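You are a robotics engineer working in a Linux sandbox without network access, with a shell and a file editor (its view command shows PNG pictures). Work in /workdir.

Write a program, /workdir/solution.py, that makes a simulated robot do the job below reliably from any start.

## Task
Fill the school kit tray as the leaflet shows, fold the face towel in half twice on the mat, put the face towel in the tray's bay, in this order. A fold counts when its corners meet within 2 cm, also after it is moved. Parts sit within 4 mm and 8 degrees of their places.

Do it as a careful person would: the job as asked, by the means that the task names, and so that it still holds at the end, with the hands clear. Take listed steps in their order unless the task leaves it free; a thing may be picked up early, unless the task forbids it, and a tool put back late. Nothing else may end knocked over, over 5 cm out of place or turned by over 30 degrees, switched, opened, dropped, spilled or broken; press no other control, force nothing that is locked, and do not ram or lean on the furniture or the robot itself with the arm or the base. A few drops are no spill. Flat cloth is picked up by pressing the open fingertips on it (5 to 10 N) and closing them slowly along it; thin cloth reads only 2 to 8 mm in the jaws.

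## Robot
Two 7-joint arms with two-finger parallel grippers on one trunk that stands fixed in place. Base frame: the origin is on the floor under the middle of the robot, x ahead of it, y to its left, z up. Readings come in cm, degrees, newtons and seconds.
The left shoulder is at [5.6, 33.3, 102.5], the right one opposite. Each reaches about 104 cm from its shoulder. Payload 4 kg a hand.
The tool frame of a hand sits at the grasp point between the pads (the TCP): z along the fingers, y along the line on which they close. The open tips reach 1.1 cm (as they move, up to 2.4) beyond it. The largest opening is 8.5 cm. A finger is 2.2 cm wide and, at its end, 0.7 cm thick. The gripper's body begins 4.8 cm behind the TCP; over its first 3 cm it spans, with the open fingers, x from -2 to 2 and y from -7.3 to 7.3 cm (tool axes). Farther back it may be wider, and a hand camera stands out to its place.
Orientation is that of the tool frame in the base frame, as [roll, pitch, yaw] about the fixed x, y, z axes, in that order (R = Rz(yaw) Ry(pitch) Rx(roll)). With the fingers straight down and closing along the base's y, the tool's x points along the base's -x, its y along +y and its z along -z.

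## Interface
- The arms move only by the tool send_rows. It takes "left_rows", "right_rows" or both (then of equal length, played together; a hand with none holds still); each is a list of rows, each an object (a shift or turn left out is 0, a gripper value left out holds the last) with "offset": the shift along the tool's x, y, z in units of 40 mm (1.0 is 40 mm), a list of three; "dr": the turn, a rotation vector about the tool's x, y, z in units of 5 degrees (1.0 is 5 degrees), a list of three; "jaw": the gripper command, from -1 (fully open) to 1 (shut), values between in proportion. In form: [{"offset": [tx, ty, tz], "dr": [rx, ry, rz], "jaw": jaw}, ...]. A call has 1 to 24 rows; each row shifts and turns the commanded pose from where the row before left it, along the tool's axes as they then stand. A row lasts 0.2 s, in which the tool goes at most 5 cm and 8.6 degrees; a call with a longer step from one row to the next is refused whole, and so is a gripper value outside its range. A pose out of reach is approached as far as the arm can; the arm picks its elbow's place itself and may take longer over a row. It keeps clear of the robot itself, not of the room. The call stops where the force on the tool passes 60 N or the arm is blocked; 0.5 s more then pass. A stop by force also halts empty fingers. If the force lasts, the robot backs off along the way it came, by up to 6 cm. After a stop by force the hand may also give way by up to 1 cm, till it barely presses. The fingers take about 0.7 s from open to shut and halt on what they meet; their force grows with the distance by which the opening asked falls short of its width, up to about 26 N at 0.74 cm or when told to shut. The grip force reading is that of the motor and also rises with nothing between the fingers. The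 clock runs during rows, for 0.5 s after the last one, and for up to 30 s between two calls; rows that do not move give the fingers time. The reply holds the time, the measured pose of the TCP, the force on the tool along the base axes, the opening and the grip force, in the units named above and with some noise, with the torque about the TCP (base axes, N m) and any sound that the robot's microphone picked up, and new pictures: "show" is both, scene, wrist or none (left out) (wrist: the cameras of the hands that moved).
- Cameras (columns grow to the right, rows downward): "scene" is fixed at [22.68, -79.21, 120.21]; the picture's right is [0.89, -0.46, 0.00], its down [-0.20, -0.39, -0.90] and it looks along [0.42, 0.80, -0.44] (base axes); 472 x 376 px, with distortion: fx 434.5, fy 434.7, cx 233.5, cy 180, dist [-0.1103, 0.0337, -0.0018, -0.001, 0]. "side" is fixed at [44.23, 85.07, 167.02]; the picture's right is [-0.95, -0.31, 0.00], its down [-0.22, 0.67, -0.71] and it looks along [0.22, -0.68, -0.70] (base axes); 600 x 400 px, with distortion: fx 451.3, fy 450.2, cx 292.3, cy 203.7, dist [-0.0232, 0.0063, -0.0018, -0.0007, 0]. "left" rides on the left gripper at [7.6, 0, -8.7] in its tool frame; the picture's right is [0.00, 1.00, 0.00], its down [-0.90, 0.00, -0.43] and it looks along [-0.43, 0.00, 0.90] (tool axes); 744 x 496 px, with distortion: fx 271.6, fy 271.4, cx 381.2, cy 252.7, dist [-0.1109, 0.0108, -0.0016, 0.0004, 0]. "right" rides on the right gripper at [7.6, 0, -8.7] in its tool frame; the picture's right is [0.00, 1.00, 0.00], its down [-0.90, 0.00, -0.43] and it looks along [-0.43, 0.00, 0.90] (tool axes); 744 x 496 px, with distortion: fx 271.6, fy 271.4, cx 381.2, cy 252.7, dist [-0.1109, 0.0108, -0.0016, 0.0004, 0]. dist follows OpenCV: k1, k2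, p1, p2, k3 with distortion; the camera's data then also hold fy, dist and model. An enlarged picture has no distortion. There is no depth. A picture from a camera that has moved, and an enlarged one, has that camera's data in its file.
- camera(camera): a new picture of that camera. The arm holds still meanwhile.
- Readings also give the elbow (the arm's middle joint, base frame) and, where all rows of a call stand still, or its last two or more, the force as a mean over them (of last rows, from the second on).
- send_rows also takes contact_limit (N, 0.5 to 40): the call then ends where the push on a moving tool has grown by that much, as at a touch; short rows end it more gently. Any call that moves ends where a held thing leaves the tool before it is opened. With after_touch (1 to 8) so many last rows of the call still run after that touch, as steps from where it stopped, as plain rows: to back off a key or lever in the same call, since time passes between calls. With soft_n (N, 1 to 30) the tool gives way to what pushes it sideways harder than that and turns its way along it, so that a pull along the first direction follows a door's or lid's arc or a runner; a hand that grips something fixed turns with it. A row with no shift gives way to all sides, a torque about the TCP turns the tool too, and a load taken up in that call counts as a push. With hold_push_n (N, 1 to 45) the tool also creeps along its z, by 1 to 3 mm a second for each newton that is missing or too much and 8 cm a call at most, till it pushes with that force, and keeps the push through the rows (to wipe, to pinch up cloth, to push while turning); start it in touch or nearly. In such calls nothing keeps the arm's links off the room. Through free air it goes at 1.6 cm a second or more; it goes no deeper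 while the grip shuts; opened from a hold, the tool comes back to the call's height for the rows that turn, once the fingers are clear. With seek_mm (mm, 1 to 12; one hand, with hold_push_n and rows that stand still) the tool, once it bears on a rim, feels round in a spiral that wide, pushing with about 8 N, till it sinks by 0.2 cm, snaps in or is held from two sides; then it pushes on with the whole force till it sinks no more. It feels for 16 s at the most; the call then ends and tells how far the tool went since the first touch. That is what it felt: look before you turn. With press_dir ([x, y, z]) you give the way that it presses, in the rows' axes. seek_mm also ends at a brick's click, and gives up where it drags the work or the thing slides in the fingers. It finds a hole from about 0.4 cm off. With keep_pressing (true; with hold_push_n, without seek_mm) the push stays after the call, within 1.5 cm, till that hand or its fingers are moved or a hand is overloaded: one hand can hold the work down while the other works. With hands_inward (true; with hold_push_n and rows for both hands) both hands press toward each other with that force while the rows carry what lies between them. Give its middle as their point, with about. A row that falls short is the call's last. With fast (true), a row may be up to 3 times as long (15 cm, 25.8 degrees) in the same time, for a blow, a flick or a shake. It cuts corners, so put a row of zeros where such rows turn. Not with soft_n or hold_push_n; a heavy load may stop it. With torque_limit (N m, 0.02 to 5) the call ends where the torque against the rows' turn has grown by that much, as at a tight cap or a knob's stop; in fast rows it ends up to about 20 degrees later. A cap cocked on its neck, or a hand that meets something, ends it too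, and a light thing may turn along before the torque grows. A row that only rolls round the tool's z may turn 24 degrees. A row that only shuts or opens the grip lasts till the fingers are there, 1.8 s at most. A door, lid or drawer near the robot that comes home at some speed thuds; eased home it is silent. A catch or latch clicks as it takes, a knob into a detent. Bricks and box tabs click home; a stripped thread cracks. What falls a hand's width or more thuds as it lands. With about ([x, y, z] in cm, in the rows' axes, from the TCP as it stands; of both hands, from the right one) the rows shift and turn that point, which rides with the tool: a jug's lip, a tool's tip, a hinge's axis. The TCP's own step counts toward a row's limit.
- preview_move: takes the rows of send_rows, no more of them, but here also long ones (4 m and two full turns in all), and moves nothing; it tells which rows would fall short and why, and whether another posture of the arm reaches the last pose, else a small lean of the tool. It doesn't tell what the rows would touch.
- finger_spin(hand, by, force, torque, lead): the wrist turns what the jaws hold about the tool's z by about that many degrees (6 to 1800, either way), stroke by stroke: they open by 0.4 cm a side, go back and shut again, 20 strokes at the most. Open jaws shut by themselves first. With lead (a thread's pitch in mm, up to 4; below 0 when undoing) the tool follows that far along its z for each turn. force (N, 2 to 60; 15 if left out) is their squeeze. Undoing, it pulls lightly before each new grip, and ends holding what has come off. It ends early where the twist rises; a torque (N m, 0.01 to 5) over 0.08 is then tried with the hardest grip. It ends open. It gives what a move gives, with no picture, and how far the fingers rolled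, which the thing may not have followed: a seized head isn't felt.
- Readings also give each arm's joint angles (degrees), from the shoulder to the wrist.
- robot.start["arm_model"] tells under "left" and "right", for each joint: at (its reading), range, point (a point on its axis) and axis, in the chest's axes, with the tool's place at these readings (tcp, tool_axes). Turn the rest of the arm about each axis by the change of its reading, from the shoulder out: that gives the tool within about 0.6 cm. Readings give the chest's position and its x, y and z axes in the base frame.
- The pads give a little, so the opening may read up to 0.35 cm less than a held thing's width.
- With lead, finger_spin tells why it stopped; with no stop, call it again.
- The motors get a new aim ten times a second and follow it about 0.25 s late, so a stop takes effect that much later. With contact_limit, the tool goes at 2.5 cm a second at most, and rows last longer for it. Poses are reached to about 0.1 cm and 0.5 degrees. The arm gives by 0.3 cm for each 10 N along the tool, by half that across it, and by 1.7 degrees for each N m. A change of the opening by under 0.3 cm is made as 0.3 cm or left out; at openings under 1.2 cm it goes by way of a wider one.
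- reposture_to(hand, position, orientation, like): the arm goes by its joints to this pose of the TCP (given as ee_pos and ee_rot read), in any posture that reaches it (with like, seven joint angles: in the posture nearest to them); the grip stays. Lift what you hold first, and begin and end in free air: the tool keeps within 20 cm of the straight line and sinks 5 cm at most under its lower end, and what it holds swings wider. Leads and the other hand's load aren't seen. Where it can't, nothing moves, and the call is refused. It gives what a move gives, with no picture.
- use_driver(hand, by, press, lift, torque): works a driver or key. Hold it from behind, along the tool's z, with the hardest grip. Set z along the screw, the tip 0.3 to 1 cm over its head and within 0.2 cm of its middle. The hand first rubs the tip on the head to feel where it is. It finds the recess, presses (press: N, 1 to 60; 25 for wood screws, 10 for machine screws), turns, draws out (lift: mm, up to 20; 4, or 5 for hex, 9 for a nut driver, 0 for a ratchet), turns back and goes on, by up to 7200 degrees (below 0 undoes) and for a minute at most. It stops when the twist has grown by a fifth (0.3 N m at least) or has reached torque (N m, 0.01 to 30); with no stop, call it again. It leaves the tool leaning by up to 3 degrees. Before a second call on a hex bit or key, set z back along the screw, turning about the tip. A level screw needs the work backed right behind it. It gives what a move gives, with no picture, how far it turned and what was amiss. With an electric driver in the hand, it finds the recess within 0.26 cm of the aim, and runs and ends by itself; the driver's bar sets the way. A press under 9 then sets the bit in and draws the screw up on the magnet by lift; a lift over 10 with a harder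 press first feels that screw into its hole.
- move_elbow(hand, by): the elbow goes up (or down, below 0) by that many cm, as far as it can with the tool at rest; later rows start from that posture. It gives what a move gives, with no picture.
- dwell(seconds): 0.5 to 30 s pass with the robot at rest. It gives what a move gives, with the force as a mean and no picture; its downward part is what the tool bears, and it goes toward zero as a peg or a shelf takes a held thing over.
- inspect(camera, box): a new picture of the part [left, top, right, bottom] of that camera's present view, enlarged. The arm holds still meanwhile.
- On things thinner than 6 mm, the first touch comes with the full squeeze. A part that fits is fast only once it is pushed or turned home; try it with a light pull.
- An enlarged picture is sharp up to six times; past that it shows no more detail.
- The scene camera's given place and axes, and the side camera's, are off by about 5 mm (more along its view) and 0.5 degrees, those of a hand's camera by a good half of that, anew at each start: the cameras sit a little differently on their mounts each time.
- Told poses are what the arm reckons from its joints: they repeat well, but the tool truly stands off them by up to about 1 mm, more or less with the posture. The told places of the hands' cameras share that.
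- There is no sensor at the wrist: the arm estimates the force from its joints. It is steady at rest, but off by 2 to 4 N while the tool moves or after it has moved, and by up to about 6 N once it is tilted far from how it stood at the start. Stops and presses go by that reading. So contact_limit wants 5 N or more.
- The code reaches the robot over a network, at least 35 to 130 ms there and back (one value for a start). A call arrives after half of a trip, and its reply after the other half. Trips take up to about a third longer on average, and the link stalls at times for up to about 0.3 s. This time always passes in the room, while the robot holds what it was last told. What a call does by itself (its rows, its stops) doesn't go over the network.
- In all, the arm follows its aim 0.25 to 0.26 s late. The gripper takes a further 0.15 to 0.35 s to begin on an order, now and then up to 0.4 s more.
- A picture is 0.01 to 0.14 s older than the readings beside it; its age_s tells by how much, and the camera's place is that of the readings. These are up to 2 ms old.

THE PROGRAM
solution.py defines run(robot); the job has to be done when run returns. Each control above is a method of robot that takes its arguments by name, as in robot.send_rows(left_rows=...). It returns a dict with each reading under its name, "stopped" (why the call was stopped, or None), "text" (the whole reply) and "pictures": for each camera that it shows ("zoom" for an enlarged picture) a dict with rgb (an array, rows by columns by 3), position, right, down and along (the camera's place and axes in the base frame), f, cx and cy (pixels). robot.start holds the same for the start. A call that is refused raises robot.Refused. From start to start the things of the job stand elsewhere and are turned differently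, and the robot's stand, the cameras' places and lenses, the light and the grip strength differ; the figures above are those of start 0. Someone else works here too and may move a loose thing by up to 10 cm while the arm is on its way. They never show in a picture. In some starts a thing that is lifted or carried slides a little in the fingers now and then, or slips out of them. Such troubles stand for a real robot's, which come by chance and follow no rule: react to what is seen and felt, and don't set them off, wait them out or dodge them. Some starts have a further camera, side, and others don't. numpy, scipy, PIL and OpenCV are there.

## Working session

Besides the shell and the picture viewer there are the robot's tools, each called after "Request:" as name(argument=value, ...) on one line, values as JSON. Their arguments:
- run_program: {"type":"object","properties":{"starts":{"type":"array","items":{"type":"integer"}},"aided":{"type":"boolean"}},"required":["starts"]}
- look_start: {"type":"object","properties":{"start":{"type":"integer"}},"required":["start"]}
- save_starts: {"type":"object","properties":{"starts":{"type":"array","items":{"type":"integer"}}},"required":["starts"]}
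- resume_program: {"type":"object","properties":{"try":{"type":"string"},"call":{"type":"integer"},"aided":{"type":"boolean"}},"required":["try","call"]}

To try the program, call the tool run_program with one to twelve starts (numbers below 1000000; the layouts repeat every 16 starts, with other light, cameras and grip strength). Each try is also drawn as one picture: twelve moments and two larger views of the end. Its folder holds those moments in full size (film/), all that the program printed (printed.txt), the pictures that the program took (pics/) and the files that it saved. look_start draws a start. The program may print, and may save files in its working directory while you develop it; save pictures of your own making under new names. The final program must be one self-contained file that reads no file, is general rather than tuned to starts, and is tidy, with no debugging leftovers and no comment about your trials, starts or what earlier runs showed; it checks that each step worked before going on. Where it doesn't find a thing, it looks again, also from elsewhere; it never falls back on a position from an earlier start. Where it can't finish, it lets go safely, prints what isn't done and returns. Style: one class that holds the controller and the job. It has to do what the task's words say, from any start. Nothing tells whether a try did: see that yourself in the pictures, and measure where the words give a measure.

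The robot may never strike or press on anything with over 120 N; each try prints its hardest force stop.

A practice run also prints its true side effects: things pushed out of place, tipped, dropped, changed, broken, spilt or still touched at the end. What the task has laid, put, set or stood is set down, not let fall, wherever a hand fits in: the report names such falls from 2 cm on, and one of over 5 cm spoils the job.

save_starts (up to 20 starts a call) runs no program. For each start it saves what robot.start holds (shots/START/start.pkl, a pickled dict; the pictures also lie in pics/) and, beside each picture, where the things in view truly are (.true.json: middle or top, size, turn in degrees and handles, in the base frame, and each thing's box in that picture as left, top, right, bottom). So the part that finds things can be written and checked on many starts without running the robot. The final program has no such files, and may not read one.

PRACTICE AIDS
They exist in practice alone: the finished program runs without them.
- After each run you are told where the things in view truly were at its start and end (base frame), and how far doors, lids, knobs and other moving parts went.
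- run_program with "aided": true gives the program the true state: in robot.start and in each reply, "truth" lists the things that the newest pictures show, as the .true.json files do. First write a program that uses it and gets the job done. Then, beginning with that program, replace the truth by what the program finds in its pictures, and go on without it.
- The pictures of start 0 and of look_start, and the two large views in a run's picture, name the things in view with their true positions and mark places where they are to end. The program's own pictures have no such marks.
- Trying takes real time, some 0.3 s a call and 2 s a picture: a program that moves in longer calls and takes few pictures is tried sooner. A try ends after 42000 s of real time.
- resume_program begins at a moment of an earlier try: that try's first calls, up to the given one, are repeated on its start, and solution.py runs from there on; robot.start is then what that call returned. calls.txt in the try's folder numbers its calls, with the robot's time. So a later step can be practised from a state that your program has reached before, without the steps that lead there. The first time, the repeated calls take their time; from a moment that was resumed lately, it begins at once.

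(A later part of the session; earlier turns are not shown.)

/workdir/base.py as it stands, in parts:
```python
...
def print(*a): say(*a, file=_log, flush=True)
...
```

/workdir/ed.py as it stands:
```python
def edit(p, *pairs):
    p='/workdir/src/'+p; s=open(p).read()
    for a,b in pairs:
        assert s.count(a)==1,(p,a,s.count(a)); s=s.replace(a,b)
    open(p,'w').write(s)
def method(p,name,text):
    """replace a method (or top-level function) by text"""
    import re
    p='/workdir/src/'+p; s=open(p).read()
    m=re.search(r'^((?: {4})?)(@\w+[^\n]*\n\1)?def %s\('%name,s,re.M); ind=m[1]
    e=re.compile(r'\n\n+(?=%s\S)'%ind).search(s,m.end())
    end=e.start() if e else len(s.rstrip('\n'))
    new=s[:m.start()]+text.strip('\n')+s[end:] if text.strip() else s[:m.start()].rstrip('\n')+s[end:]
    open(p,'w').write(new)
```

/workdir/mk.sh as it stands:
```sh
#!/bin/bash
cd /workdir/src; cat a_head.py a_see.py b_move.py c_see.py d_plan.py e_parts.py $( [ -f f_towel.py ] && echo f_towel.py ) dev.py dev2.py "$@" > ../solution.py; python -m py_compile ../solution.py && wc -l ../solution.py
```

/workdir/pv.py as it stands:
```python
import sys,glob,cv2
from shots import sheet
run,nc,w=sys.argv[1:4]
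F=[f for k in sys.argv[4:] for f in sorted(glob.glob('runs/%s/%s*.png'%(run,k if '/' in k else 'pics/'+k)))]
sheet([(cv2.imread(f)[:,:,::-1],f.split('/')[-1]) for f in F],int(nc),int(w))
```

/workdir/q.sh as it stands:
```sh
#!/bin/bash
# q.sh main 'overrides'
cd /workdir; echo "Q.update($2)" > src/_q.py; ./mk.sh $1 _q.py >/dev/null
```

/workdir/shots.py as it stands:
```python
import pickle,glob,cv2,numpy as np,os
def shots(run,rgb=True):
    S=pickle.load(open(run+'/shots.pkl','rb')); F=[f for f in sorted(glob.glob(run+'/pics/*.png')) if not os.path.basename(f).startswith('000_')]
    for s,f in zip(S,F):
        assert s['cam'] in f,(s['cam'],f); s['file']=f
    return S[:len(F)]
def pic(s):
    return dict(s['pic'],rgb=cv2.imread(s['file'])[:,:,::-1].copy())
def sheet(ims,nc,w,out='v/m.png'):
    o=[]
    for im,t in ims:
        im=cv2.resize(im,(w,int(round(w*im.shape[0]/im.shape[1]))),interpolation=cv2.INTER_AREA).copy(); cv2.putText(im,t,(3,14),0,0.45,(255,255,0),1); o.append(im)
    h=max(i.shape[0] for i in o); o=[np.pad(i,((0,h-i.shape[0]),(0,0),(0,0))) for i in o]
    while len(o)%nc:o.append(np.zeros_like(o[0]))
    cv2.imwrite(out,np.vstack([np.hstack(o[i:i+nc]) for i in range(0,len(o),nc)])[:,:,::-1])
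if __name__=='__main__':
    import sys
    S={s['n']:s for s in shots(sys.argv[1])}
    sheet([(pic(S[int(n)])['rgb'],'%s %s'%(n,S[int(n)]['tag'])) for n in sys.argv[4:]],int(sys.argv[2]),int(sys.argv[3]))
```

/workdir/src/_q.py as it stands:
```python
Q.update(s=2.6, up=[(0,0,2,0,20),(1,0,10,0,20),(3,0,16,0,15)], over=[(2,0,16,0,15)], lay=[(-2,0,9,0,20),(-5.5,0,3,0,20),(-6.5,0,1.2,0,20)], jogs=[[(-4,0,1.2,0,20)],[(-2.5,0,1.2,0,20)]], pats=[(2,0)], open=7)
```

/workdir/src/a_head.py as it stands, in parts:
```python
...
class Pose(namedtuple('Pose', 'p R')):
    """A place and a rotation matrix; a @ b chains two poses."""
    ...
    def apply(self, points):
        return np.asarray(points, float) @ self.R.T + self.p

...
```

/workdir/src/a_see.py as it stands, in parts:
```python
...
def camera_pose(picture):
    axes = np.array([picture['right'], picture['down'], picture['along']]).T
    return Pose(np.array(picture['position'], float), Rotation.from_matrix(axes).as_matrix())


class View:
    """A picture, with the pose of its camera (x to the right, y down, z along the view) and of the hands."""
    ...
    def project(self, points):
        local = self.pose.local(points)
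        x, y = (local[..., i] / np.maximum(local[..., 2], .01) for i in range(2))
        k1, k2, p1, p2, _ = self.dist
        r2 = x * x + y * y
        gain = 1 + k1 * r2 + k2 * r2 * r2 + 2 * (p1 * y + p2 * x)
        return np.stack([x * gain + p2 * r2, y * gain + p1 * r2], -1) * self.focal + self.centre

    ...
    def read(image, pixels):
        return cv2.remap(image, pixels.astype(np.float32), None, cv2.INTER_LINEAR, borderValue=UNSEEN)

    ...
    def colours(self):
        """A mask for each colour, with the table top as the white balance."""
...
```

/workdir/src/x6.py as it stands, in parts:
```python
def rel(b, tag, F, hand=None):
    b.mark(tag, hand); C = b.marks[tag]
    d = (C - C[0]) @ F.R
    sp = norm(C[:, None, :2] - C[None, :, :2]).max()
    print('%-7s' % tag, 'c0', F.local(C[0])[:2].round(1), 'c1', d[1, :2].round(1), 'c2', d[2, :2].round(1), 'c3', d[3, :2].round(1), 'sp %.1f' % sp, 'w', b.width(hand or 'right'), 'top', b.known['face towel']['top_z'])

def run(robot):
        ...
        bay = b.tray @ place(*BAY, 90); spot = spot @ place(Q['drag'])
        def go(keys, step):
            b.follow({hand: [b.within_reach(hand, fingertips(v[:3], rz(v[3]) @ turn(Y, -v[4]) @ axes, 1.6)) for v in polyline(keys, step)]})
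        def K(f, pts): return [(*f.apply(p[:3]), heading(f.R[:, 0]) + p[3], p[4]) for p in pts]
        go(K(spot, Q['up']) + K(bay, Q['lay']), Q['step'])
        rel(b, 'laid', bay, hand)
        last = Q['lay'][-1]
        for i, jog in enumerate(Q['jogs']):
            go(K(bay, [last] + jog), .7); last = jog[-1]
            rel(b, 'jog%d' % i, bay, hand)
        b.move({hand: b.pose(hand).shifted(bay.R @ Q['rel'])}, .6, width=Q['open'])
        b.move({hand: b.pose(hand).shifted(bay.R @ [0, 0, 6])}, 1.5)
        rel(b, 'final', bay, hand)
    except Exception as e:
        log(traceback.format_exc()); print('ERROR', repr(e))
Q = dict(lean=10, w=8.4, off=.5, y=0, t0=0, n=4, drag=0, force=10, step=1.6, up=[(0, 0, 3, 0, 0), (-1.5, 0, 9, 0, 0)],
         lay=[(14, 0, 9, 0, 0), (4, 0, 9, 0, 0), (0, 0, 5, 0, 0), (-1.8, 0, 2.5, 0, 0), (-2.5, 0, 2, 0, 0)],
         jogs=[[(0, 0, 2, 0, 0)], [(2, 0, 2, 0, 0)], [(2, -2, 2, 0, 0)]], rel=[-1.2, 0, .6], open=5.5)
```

Request:
resume_program(try="019_start19", call=55, aided=true)

```text
start 19: the program ran to its end; ended at 133 s after 22 calls; force stops 0; side effects: none; picture: runs/026_start19/film.png
truly, at the start (base frame, cm): crayon box middle [65.9, 22.9, 77.7], turned -142.0 degrees; yellow squared notebook middle [84.7, 19.8, 80.6], turned -121.0 degrees; eraser middle [76.1, 23.3, 75.8], turned -97.0 degrees; pencil tube middle [64.7, 15.3, 78.0], turned -20.0 degrees; glue stick middle [67.1, 31.4, 77.2], turned -101.0 degrees; highlighter middle [55.4, 26.0, 77.5], turned -110.0 degrees; face towel middle [72.0, -6.9, 73.3], its own corners [[58.3, 10.6, 73.3], [54.7, -19.4, 73.4], [84.8, -23.7, 73.3], [88.4, 6.3, 73.6]], 100% lying open; mat top [71.6, -4.5, 73.0], turned -90.0 degrees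; tray's bay top [65.6, -36.0, 73.4], turned -90.0 degrees; kit tray middle [70.6, -36.0, 74.7], turned -90.0 degrees
truly, at the end (base frame, cm): crayon box middle [65.9, 22.9, 77.7], turned -142.0 degrees; yellow squared notebook middle [84.7, 19.8, 80.6], turned -121.0 degrees; eraser middle [76.1, 23.3, 75.8], turned -97.0 degrees; pencil tube middle [64.7, 15.3, 78.0], turned -20.0 degrees; glue stick middle [67.1, 31.4, 77.2], turned -101.0 degrees; highlighter middle [55.4, 26.0, 77.5], turned -110.0 degrees; face towel middle [66.9, -36.4, 75.4], its own corners [[72.6, -29.4, 73.7], [74.3, -29.7, 74.4], [74.9, -31.2, 75.0], [67.7, -32.4, 73.7]], 23% lying open; mat top [71.6, -4.5, 73.0], turned -90.0 degrees; tray's bay top [65.6, -36.0, 73.4], turned -90.0 degrees; kit tray middle [70.6, -36.0, 74.7], turned -90.0 degrees; leaflet middle [100.4, -12.6, 86.3], turned -91.0 degrees; tall riser middle [18.0, 80.5, 79.0], turned 0.0 degrees
pinched c0 [ 6.9 -7. ] c1 [-0.3 -0.6] c2 [-1.7 -0.1] c3 [-0.5  0.1] sp 1.7 w 1.04 top 77.5
laid    c0 [ 6.6 -6.8] c1 [-0.4 -1.4] c2 [-1.9 -2. ] c3 [-3.3  4.9] sp 7.0 w 0.99 top 79.0
jog0    c0 [ 6.6 -6.9] c1 [-0.4 -1.5] c2 [-1.9 -2.3] c3 [-3.3  5. ] sp 7.4 w 0.99 top 79.4
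jog1    c0 [ 6.6 -6.9] c1 [-0.4 -1.7] c2 [-1.8 -2.4] c3 [-3.   4.7] sp 7.2 w 0.99 top 79.5
final   c0 [ 6.6 -6.9] c1 [-0.3 -1.7] c2 [-1.8 -2.4] c3 [-3.   4.8] sp 7.3 w 7.08 top 79.3
pat     c0 [ 6.6 -7. ] c1 [-0.3 -1.7] c2 [-1.8 -2.3] c3 [-3.   4.9] sp 7.3 w 3.07 top 78.8
```

```bash
cd /workdir; d=$(ls runs | tail -1); python pv.py $d 3 450 08 09 1
```

```text
(no output)
```

View /workdir/v/m.png

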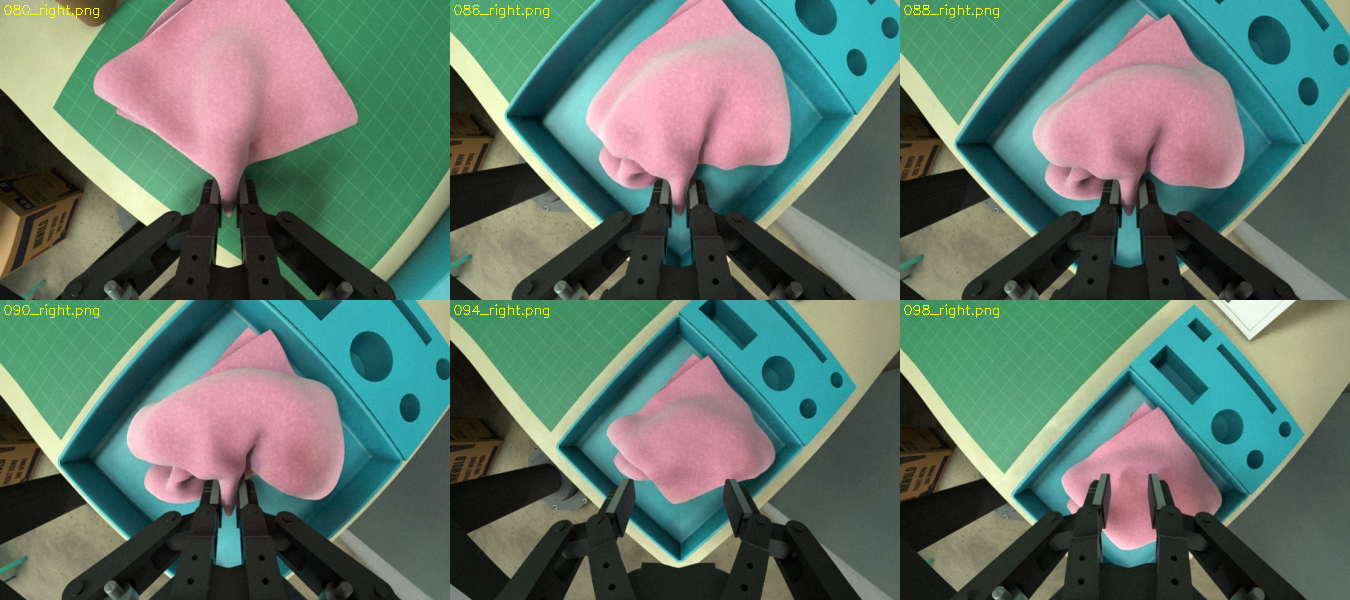

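```bash
cd /workdir; grep -n "see towel" runs/024_start29/log.txt | tail -1; sed -n 54,58p runs/024_start29/calls.txt
python - <<'EOF'
from ed import *
edit('x6.py',("'c1', d[1, :2].round(1), 'c2', d[2, :2].round(1), 'c3', d[3, :2].round(1)","'z%.1f' % (C[0, 2] - 73), 'c1', d[1].round(1), 'c2', d[2].round(1), 'c3', d[3].round(1)"),
("go(K(bay, [last] + jog), .7)","go(K(bay, [last] + jog), Q['step'])"))
EOF
./q.sh x6.py "cam='left', lay=[(22,0,9,0,0)], jogs=[[(10,0,9,0,0)],[(4,0,9,0,0)],[(-.5,0,5,0,0)],[(-2.3,0,2.7,0,0),(-3,0,2.2,0,0)]], all=1"
```

```text
109:55 picture left see towel
54 94.8 s dwell
55 94.9 s camera
56 98.5 s send_rows
57 104.6 s send_rows
58 105.5 s send_rows
```

Request:
resume_program(try="024_start29", call=54, aided=true)

```text
start 29: the program ran to its end; ended at 125 s after 22 calls; force stops 0; side effects: none; picture: runs/027_start29/film.png
truly, at the start (base frame, cm): crayon box middle [59.8, 51.5, 77.7], turned 126.0 degrees; yellow squared notebook middle [75.4, 35.7, 80.6], turned -59.0 degrees; eraser middle [64.2, 35.3, 75.8], turned -108.0 degrees; pencil tube middle [76.8, 47.1, 78.0], turned -54.0 degrees; glue stick middle [61.4, 27.9, 77.2], turned -107.0 degrees; highlighter middle [70.8, 48.4, 77.5], turned -125.0 degrees; face towel middle [69.4, 4.6, 73.3], its own corners [[53.5, 20.1, 73.3], [54.0, -10.1, 73.4], [84.3, -10.3, 73.3], [83.9, 19.9, 73.6]], 100% lying open; mat top [71.6, 5.5, 73.0], turned -90.0 degrees; tray's bay top [65.6, -26.0, 73.4], turned -90.0 degrees; tall riser middle [18.0, 90.5, 79.0], turned 0.0 degrees; purple notebook pack middle [17.5, 98.5, 83.9], turned 0.0 degrees; blue notebook pack middle [17.5, 104.5, 83.9], turned 0.0 degrees
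truly, at the end (base frame, cm): crayon box middle [59.8, 51.5, 77.7], turned 126.0 degrees; yellow squared notebook middle [75.4, 35.7, 80.6], turned -59.0 degrees; eraser middle [64.2, 35.3, 75.8], turned -108.0 degrees; pencil tube middle [76.8, 47.1, 78.0], turned -54.0 degrees; glue stick middle [61.4, 27.9, 77.2], turned -107.0 degrees; highlighter middle [70.8, 48.4, 77.5], turned -125.0 degrees; face towel middle [65.4, -27.3, 74.8], its own corners [[73.5, -21.8, 74.2], [73.9, -21.1, 74.8], [73.9, -22.9, 75.6], [72.1, -20.6, 73.8]], 26% lying open; mat top [71.6, 5.5, 73.0], turned -90.0 degrees; tray's bay top [65.6, -26.0, 73.4], turned -90.0 degrees; kit tray middle [70.6, -26.0, 74.7], turned -90.0 degrees; notebook stand middle [75.4, 35.7, 74.6], turned -59.0 degrees; left steel cupboard door middle [70.7, -73.8, 92.0], turned to 0.0 degrees (shut 0.0, open 105.0)
truly, parts that move: left steel cupboard door turns from 0 (shut) to 105 (open) degrees: 0 at the start, 0 to 0 on the way, 0 at the end
before  c0 [ 7.7 -6.6] z0.8 c1 [ 0.6 -0.3  0.7] c2 [-0.8 -0.1  1.6] c3 [-0.8 -0.3 -0.4] sp 1.4 w 2.96 top 76.5
pinched c0 [ 4.8 -7.1] z0.8 c1 [ 0.6 -0.2  0.6] c2 [-0.8  0.   1.6] c3 [-0.8 -0.2 -0.5] sp 1.4 w 1.48 top 78.1
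laid    c0 [24.7 -7.5] z1.2 c1 [ 1.4 -0.6  0.7] c2 [2.1 0.  3. ] c3 [-2.5  0.2 -0.9] sp 4.6 w 1.39 top 85.9
jog0    c0 [12.8 -7.9] z1.6 c1 [ 1.  -0.3  0.3] c2 [1.7 0.2 2.6] c3 [-0.9  0.7 -1.3] sp 2.6 w 1.39 top 85.9
jog1    c0 [ 7. -8.] z1.7 c1 [ 1.4 -0.4  0.7] c2 [ 0.9 -0.2  2.6] c3 [ 0.5  1.3 -1. ] sp 1.9 w 1.39 top 85.9
jog2    c0 [ 5.6 -8.1] z1.3 c1 [ 0.8 -0.3  0.6] c2 [-0.8 -0.2  1.4] c3 [ 0.9  1.4 -0.6] sp 2.3 w 1.39 top 81.9
jog3    c0 [ 4.7 -7.9] z1.2 c1 [ 0.6 -0.4  0.7] c2 [-1.2 -0.3  1.4] c3 [ 1.2  1.4 -0.4] sp 2.9 w 1.39 top 79.2
final   c0 [ 4.2 -7.9] z1.2 c1 [ 0.7 -0.4  0.6] c2 [-1.1 -0.4  1.4] c3 [ 1.2  1.4 -0.4] sp 2.9 w 5.48 top 77.1
```

```bash
cd /workdir; d=$(ls runs | tail -1); ls runs/$d/pics | grep png | tr '\n' ' '; python pv.py $d 4 420 08 09 1
```

```text
070_left.png 071_right.png 072_left.png 079_right.png 083_right.png 085_right.png 088_right.png 090_right.png 092_right.png 095_right.png 
```

View /workdir/v/m.png

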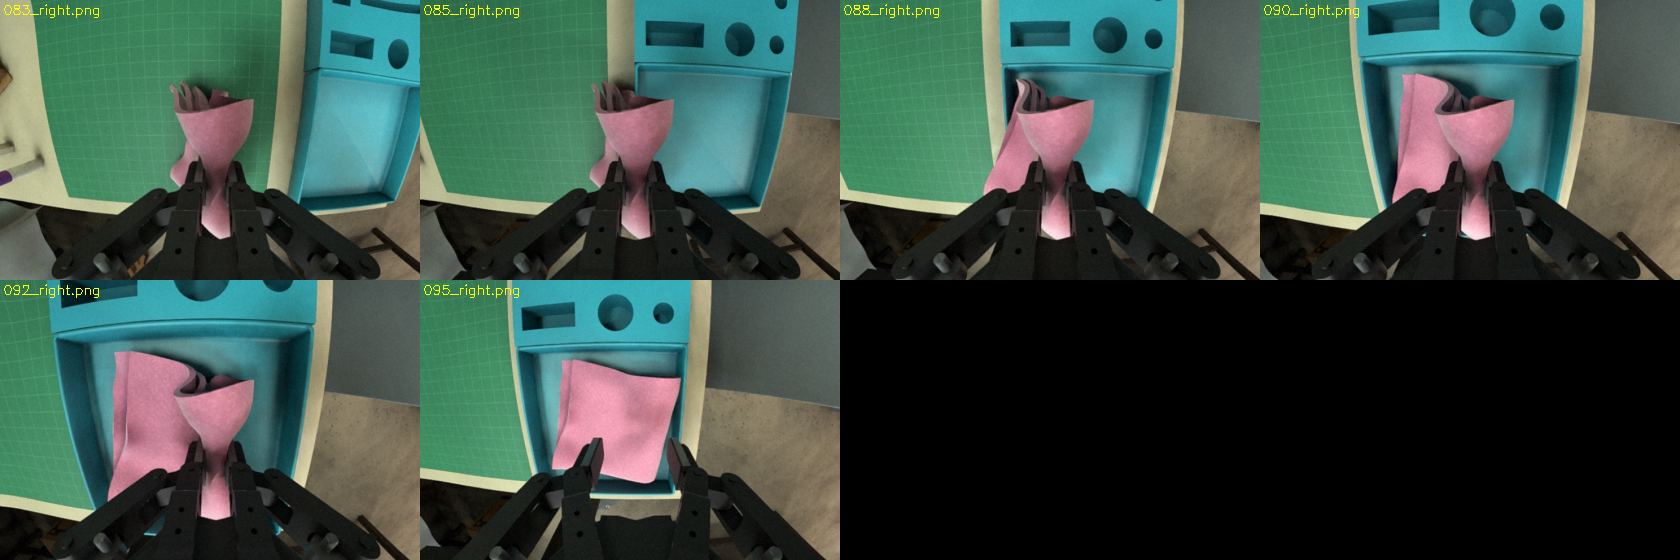

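```bash
cd /workdir; ./q.sh x6.py "cam='left', up=[(0,0,3,0,0),(2,0,9,0,0),(2,0,14,0,0)], lay=[(4.5,0,14,0,0),(4.5,0,10.5,0,0)], jogs=[[(3.5,0,9.2,0,0),(1.5,0,7.5,0,0)],[(-.5,0,5,0,0),(-2,0,2.4,0,0)],[(-3,0,2.4,0,0)],[(-4,0,2.4,0,0)]]"
```

```text
(no output)
```

Request:
resume_program(try="024_start29", call=54, aided=true)

```text
start 29: the program ran to its end; ended at 127 s after 22 calls; force stops 0; side effects: none; picture: runs/028_start29/film.png
truly, at the start (base frame, cm): crayon box middle [59.8, 51.5, 77.7], turned 126.0 degrees; yellow squared notebook middle [75.4, 35.7, 80.6], turned -59.0 degrees; eraser middle [64.2, 35.3, 75.8], turned -108.0 degrees; pencil tube middle [76.8, 47.1, 78.0], turned -54.0 degrees; glue stick middle [61.4, 27.9, 77.2], turned -107.0 degrees; highlighter middle [70.8, 48.4, 77.5], turned -125.0 degrees; face towel middle [69.4, 4.6, 73.3], its own corners [[53.5, 20.1, 73.3], [54.0, -10.1, 73.4], [84.3, -10.3, 73.3], [83.9, 19.9, 73.6]], 100% lying open; mat top [71.6, 5.5, 73.0], turned -90.0 degrees; tray's bay top [65.6, -26.0, 73.4], turned -90.0 degrees; tall riser middle [18.0, 90.5, 79.0], turned 0.0 degrees; purple notebook pack middle [17.5, 98.5, 83.9], turned 0.0 degrees; blue notebook pack middle [17.5, 104.5, 83.9], turned 0.0 degrees
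truly, at the end (base frame, cm): crayon box middle [59.8, 51.5, 77.7], turned 126.0 degrees; yellow squared notebook middle [75.4, 35.7, 80.6], turned -59.0 degrees; eraser middle [64.2, 35.3, 75.8], turned -108.0 degrees; pencil tube middle [76.8, 47.1, 78.0], turned -54.0 degrees; glue stick middle [61.4, 27.9, 77.2], turned -107.0 degrees; highlighter middle [70.8, 48.4, 77.5], turned -125.0 degrees; face towel middle [65.4, -28.0, 75.1], its own corners [[73.7, -22.4, 74.1], [73.7, -21.1, 74.5], [73.7, -22.8, 75.6], [71.8, -22.5, 73.7]], 25% lying open; mat top [71.6, 5.5, 73.0], turned -90.0 degrees; tray's bay top [65.6, -26.0, 73.4], turned -90.0 degrees; kit tray middle [70.6, -26.0, 74.7], turned -90.0 degrees; left steel cupboard door middle [70.7, -73.8, 92.0], turned to 0.0 degrees (shut 0.0, open 105.0); notebook stand middle [75.4, 35.7, 74.6], turned -59.0 degrees
truly, parts that move: left steel cupboard door turns from 0 (shut) to 105 (open) degrees: 0 at the start, 0 to 0 on the way, 0 at the end
laid    c0 [ 7.  -7.6] z2.6 c1 [ 1.6 -0.4  0.7] c2 [2.4 0.  3.2] c3 [-2.6  1.1 -1.9] sp 5.1 w 1.39 top 87.3
jog0    c0 [ 5.  -7.7] z1.0 c1 [ 1.  -0.5  0. ] c2 [ 0.8 -0.4  2.1] c3 [-1.1  1.4 -0.3] sp 2.8 w 1.39 top 84.4
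jog1    c0 [ 4.8 -7.8] z0.9 c1 [ 1.2 -0.4  0.4] c2 [-0.3 -0.4  1.6] c3 [-1.   1.5 -0.2] sp 2.9 w 1.39 top 79.6
jog2    c0 [ 4.7 -7.8] z1.1 c1 [ 1.1 -0.1  0.4] c2 [-0.4 -0.   1.4] c3 [-1.   1.5 -0.4] sp 2.6 w 1.39 top 79.5
jog3    c0 [ 3.9 -7.8] z1.1 c1 [ 1.1 -0.1  0.5] c2 [-0.5  0.1  1.5] c3 [-0.4  1.5 -0.4] sp 2.2 w 1.39 top 79.5
final   c0 [ 3.6 -8.1] z1.1 c1 [1.3 0.  0.4] c2 [-0.4 -0.   1.5] c3 [-0.1  1.9 -0.4] sp 2.4 w 5.48 top 77.9
```

```bash
cd /workdir; cat > te.py <<'EOF'
import sys,numpy as np,cv2
from shots import *
exec(open('src/a_head.py').read()+open('src/a_see.py').read())
np.set_printoptions(suppress=True,precision=2)
for st in (18,19,20,21,23,25,26,29):
    S=shots('runs/024_start%d'%st); s=[s for s in S if s['tag']=='see towel'][0]
    p=pic(s); v=View(p,camera_pose(p),[]); T=Pose(*s['tray']); out=[]
    us=np.arange(-24,-12,.05)
    for vv in (-5,15,25,35,45,55):
        px=v.project(T.apply([(u,vv,0) for u in us]))[None]
        m=v.read((v.colours['beige']|v.colours['mat']|v.colours['pink']|v.colours['teal']).astype(np.float32),px)[0]; g=v.read(v.colours['mat'].astype(np.float32),px)[0]
        l=v.read(v.rgb.astype(np.float32).sum(2),px)[0]; d=np.convolve(l,np.r_[np.ones(4),-np.ones(4)],'same'); d[:8]=0; d[us>-17]=0
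        out.append('%.1f/%s'%(us[d.argmax()],'%.1f'%us[g>.5][0] if (g>.5).any() else '-'))
    print(st,out)
EOF
python te.py; python pv.py 024_start29 2 600 film/05 film/09
```

```text
18 ['-18.8/-', '-18.9/-15.9', '-18.9/-15.8', '-18.9/-15.9', '-18.9/-', '-18.9/-']
19 ['-19.4/-', '-19.0/-16.3', '-19.2/-16.3', '-19.1/-16.1', '-17.3/-16.1', '-19.0/-']
20 ['-18.7/-', '-17.1/-15.6', '-18.6/-15.5', '-18.6/-15.5', '-22.9/-15.6', '-18.5/-']
21 ['-18.8/-15.2', '-18.1/-15.8', '-18.8/-15.8', '-18.8/-15.8', '-17.7/-15.8', '-18.8/-']
23 ['-18.7/-', '-17.1/-15.8', '-18.8/-15.9', '-18.9/-15.9', '-17.2/-16.0', '-18.9/-']
25 ['-19.1/-', '-18.6/-16.1', '-19.2/-16.2', '-19.2/-16.2', '-18.1/-16.2', '-19.2/-']
26 ['-18.6/-15.0', '-17.7/-15.6', '-18.6/-15.6', '-18.6/-15.6', '-23.3/-15.7', '-18.6/-']
29 ['-19.1/-15.4', '-18.2/-15.4', '-19.0/-', '-19.0/-', '-17.0/-', '-19.0/-']
```

View /workdir/v/m.png

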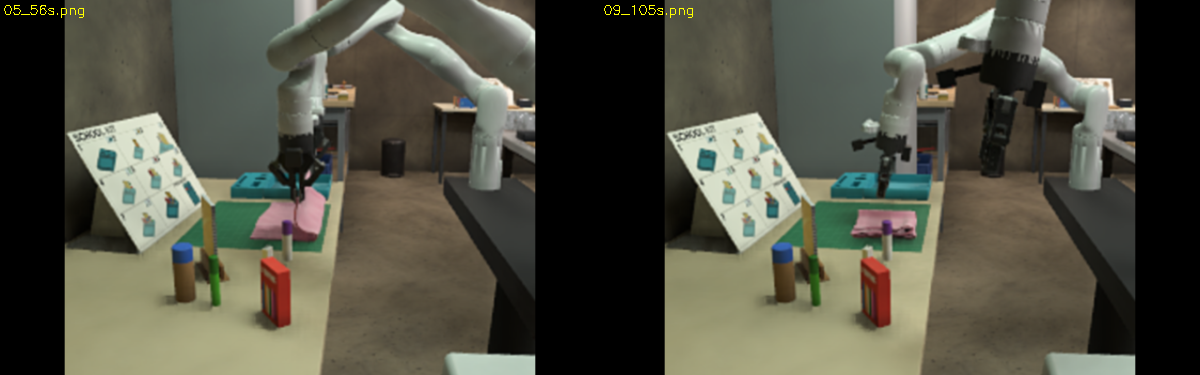

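```bash
cd /workdir; ls; ls src; wc -l src/*.py; cat src/mk.sh src/q.sh 2>/dev/null; cat mk.sh q.sh 2>/dev/null
```

```text
__pycache__
base.py
core.py
dump.py
e1.py
ed.py
geo.py
hand.py
lay.py
mk.sh
mont.py
mounts.pkl
pics
pv.py
q.sh
runs
shots
shots.py
solution.py
src
start0
t.py
t1.py
t10.py
t11.py
t12.py
t2.py
t3.py
t4.py
t5.py
t6.py
t7.py
t8.py
t9.py
te.py
tplan.py
tstat.py
tv.py
tw.py
v
_q.py
a_head.py
a_see.py
aid1.py
b_move.py
c_see.py
d_plan.py
dev.py
dev2.py
e_parts.py
f_towel.py
x1.py
x2.py
x3.py
x4.py
x5.py
x6.py
x7.py
x8.py
     1 src/_q.py
   266 src/a_head.py
   271 src/a_see.py
    68 src/aid1.py
   167 src/b_move.py
   254 src/c_see.py
   135 src/d_plan.py
    47 src/dev.py
    61 src/dev2.py
   225 src/e_parts.py
   164 src/f_towel.py
    24 src/x1.py
    31 src/x2.py
     9 src/x3.py
    15 src/x4.py
    61 src/x5.py
    50 src/x6.py
    60 src/x7.py
    58 src/x8.py
  1967 total
#!/bin/bash
cd /workdir/src; cat a_head.py a_see.py b_move.py c_see.py d_plan.py e_parts.py $( [ -f f_towel.py ] && echo f_towel.py ) dev.py dev2.py "$@" > ../solution.py; python -m py_compile ../solution.py && wc -l ../solution.py
#!/bin/bash
# q.sh main 'overrides'
cd /workdir; echo "Q.update($2)" > src/_q.py; ./mk.sh $1 _q.py >/dev/null
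```

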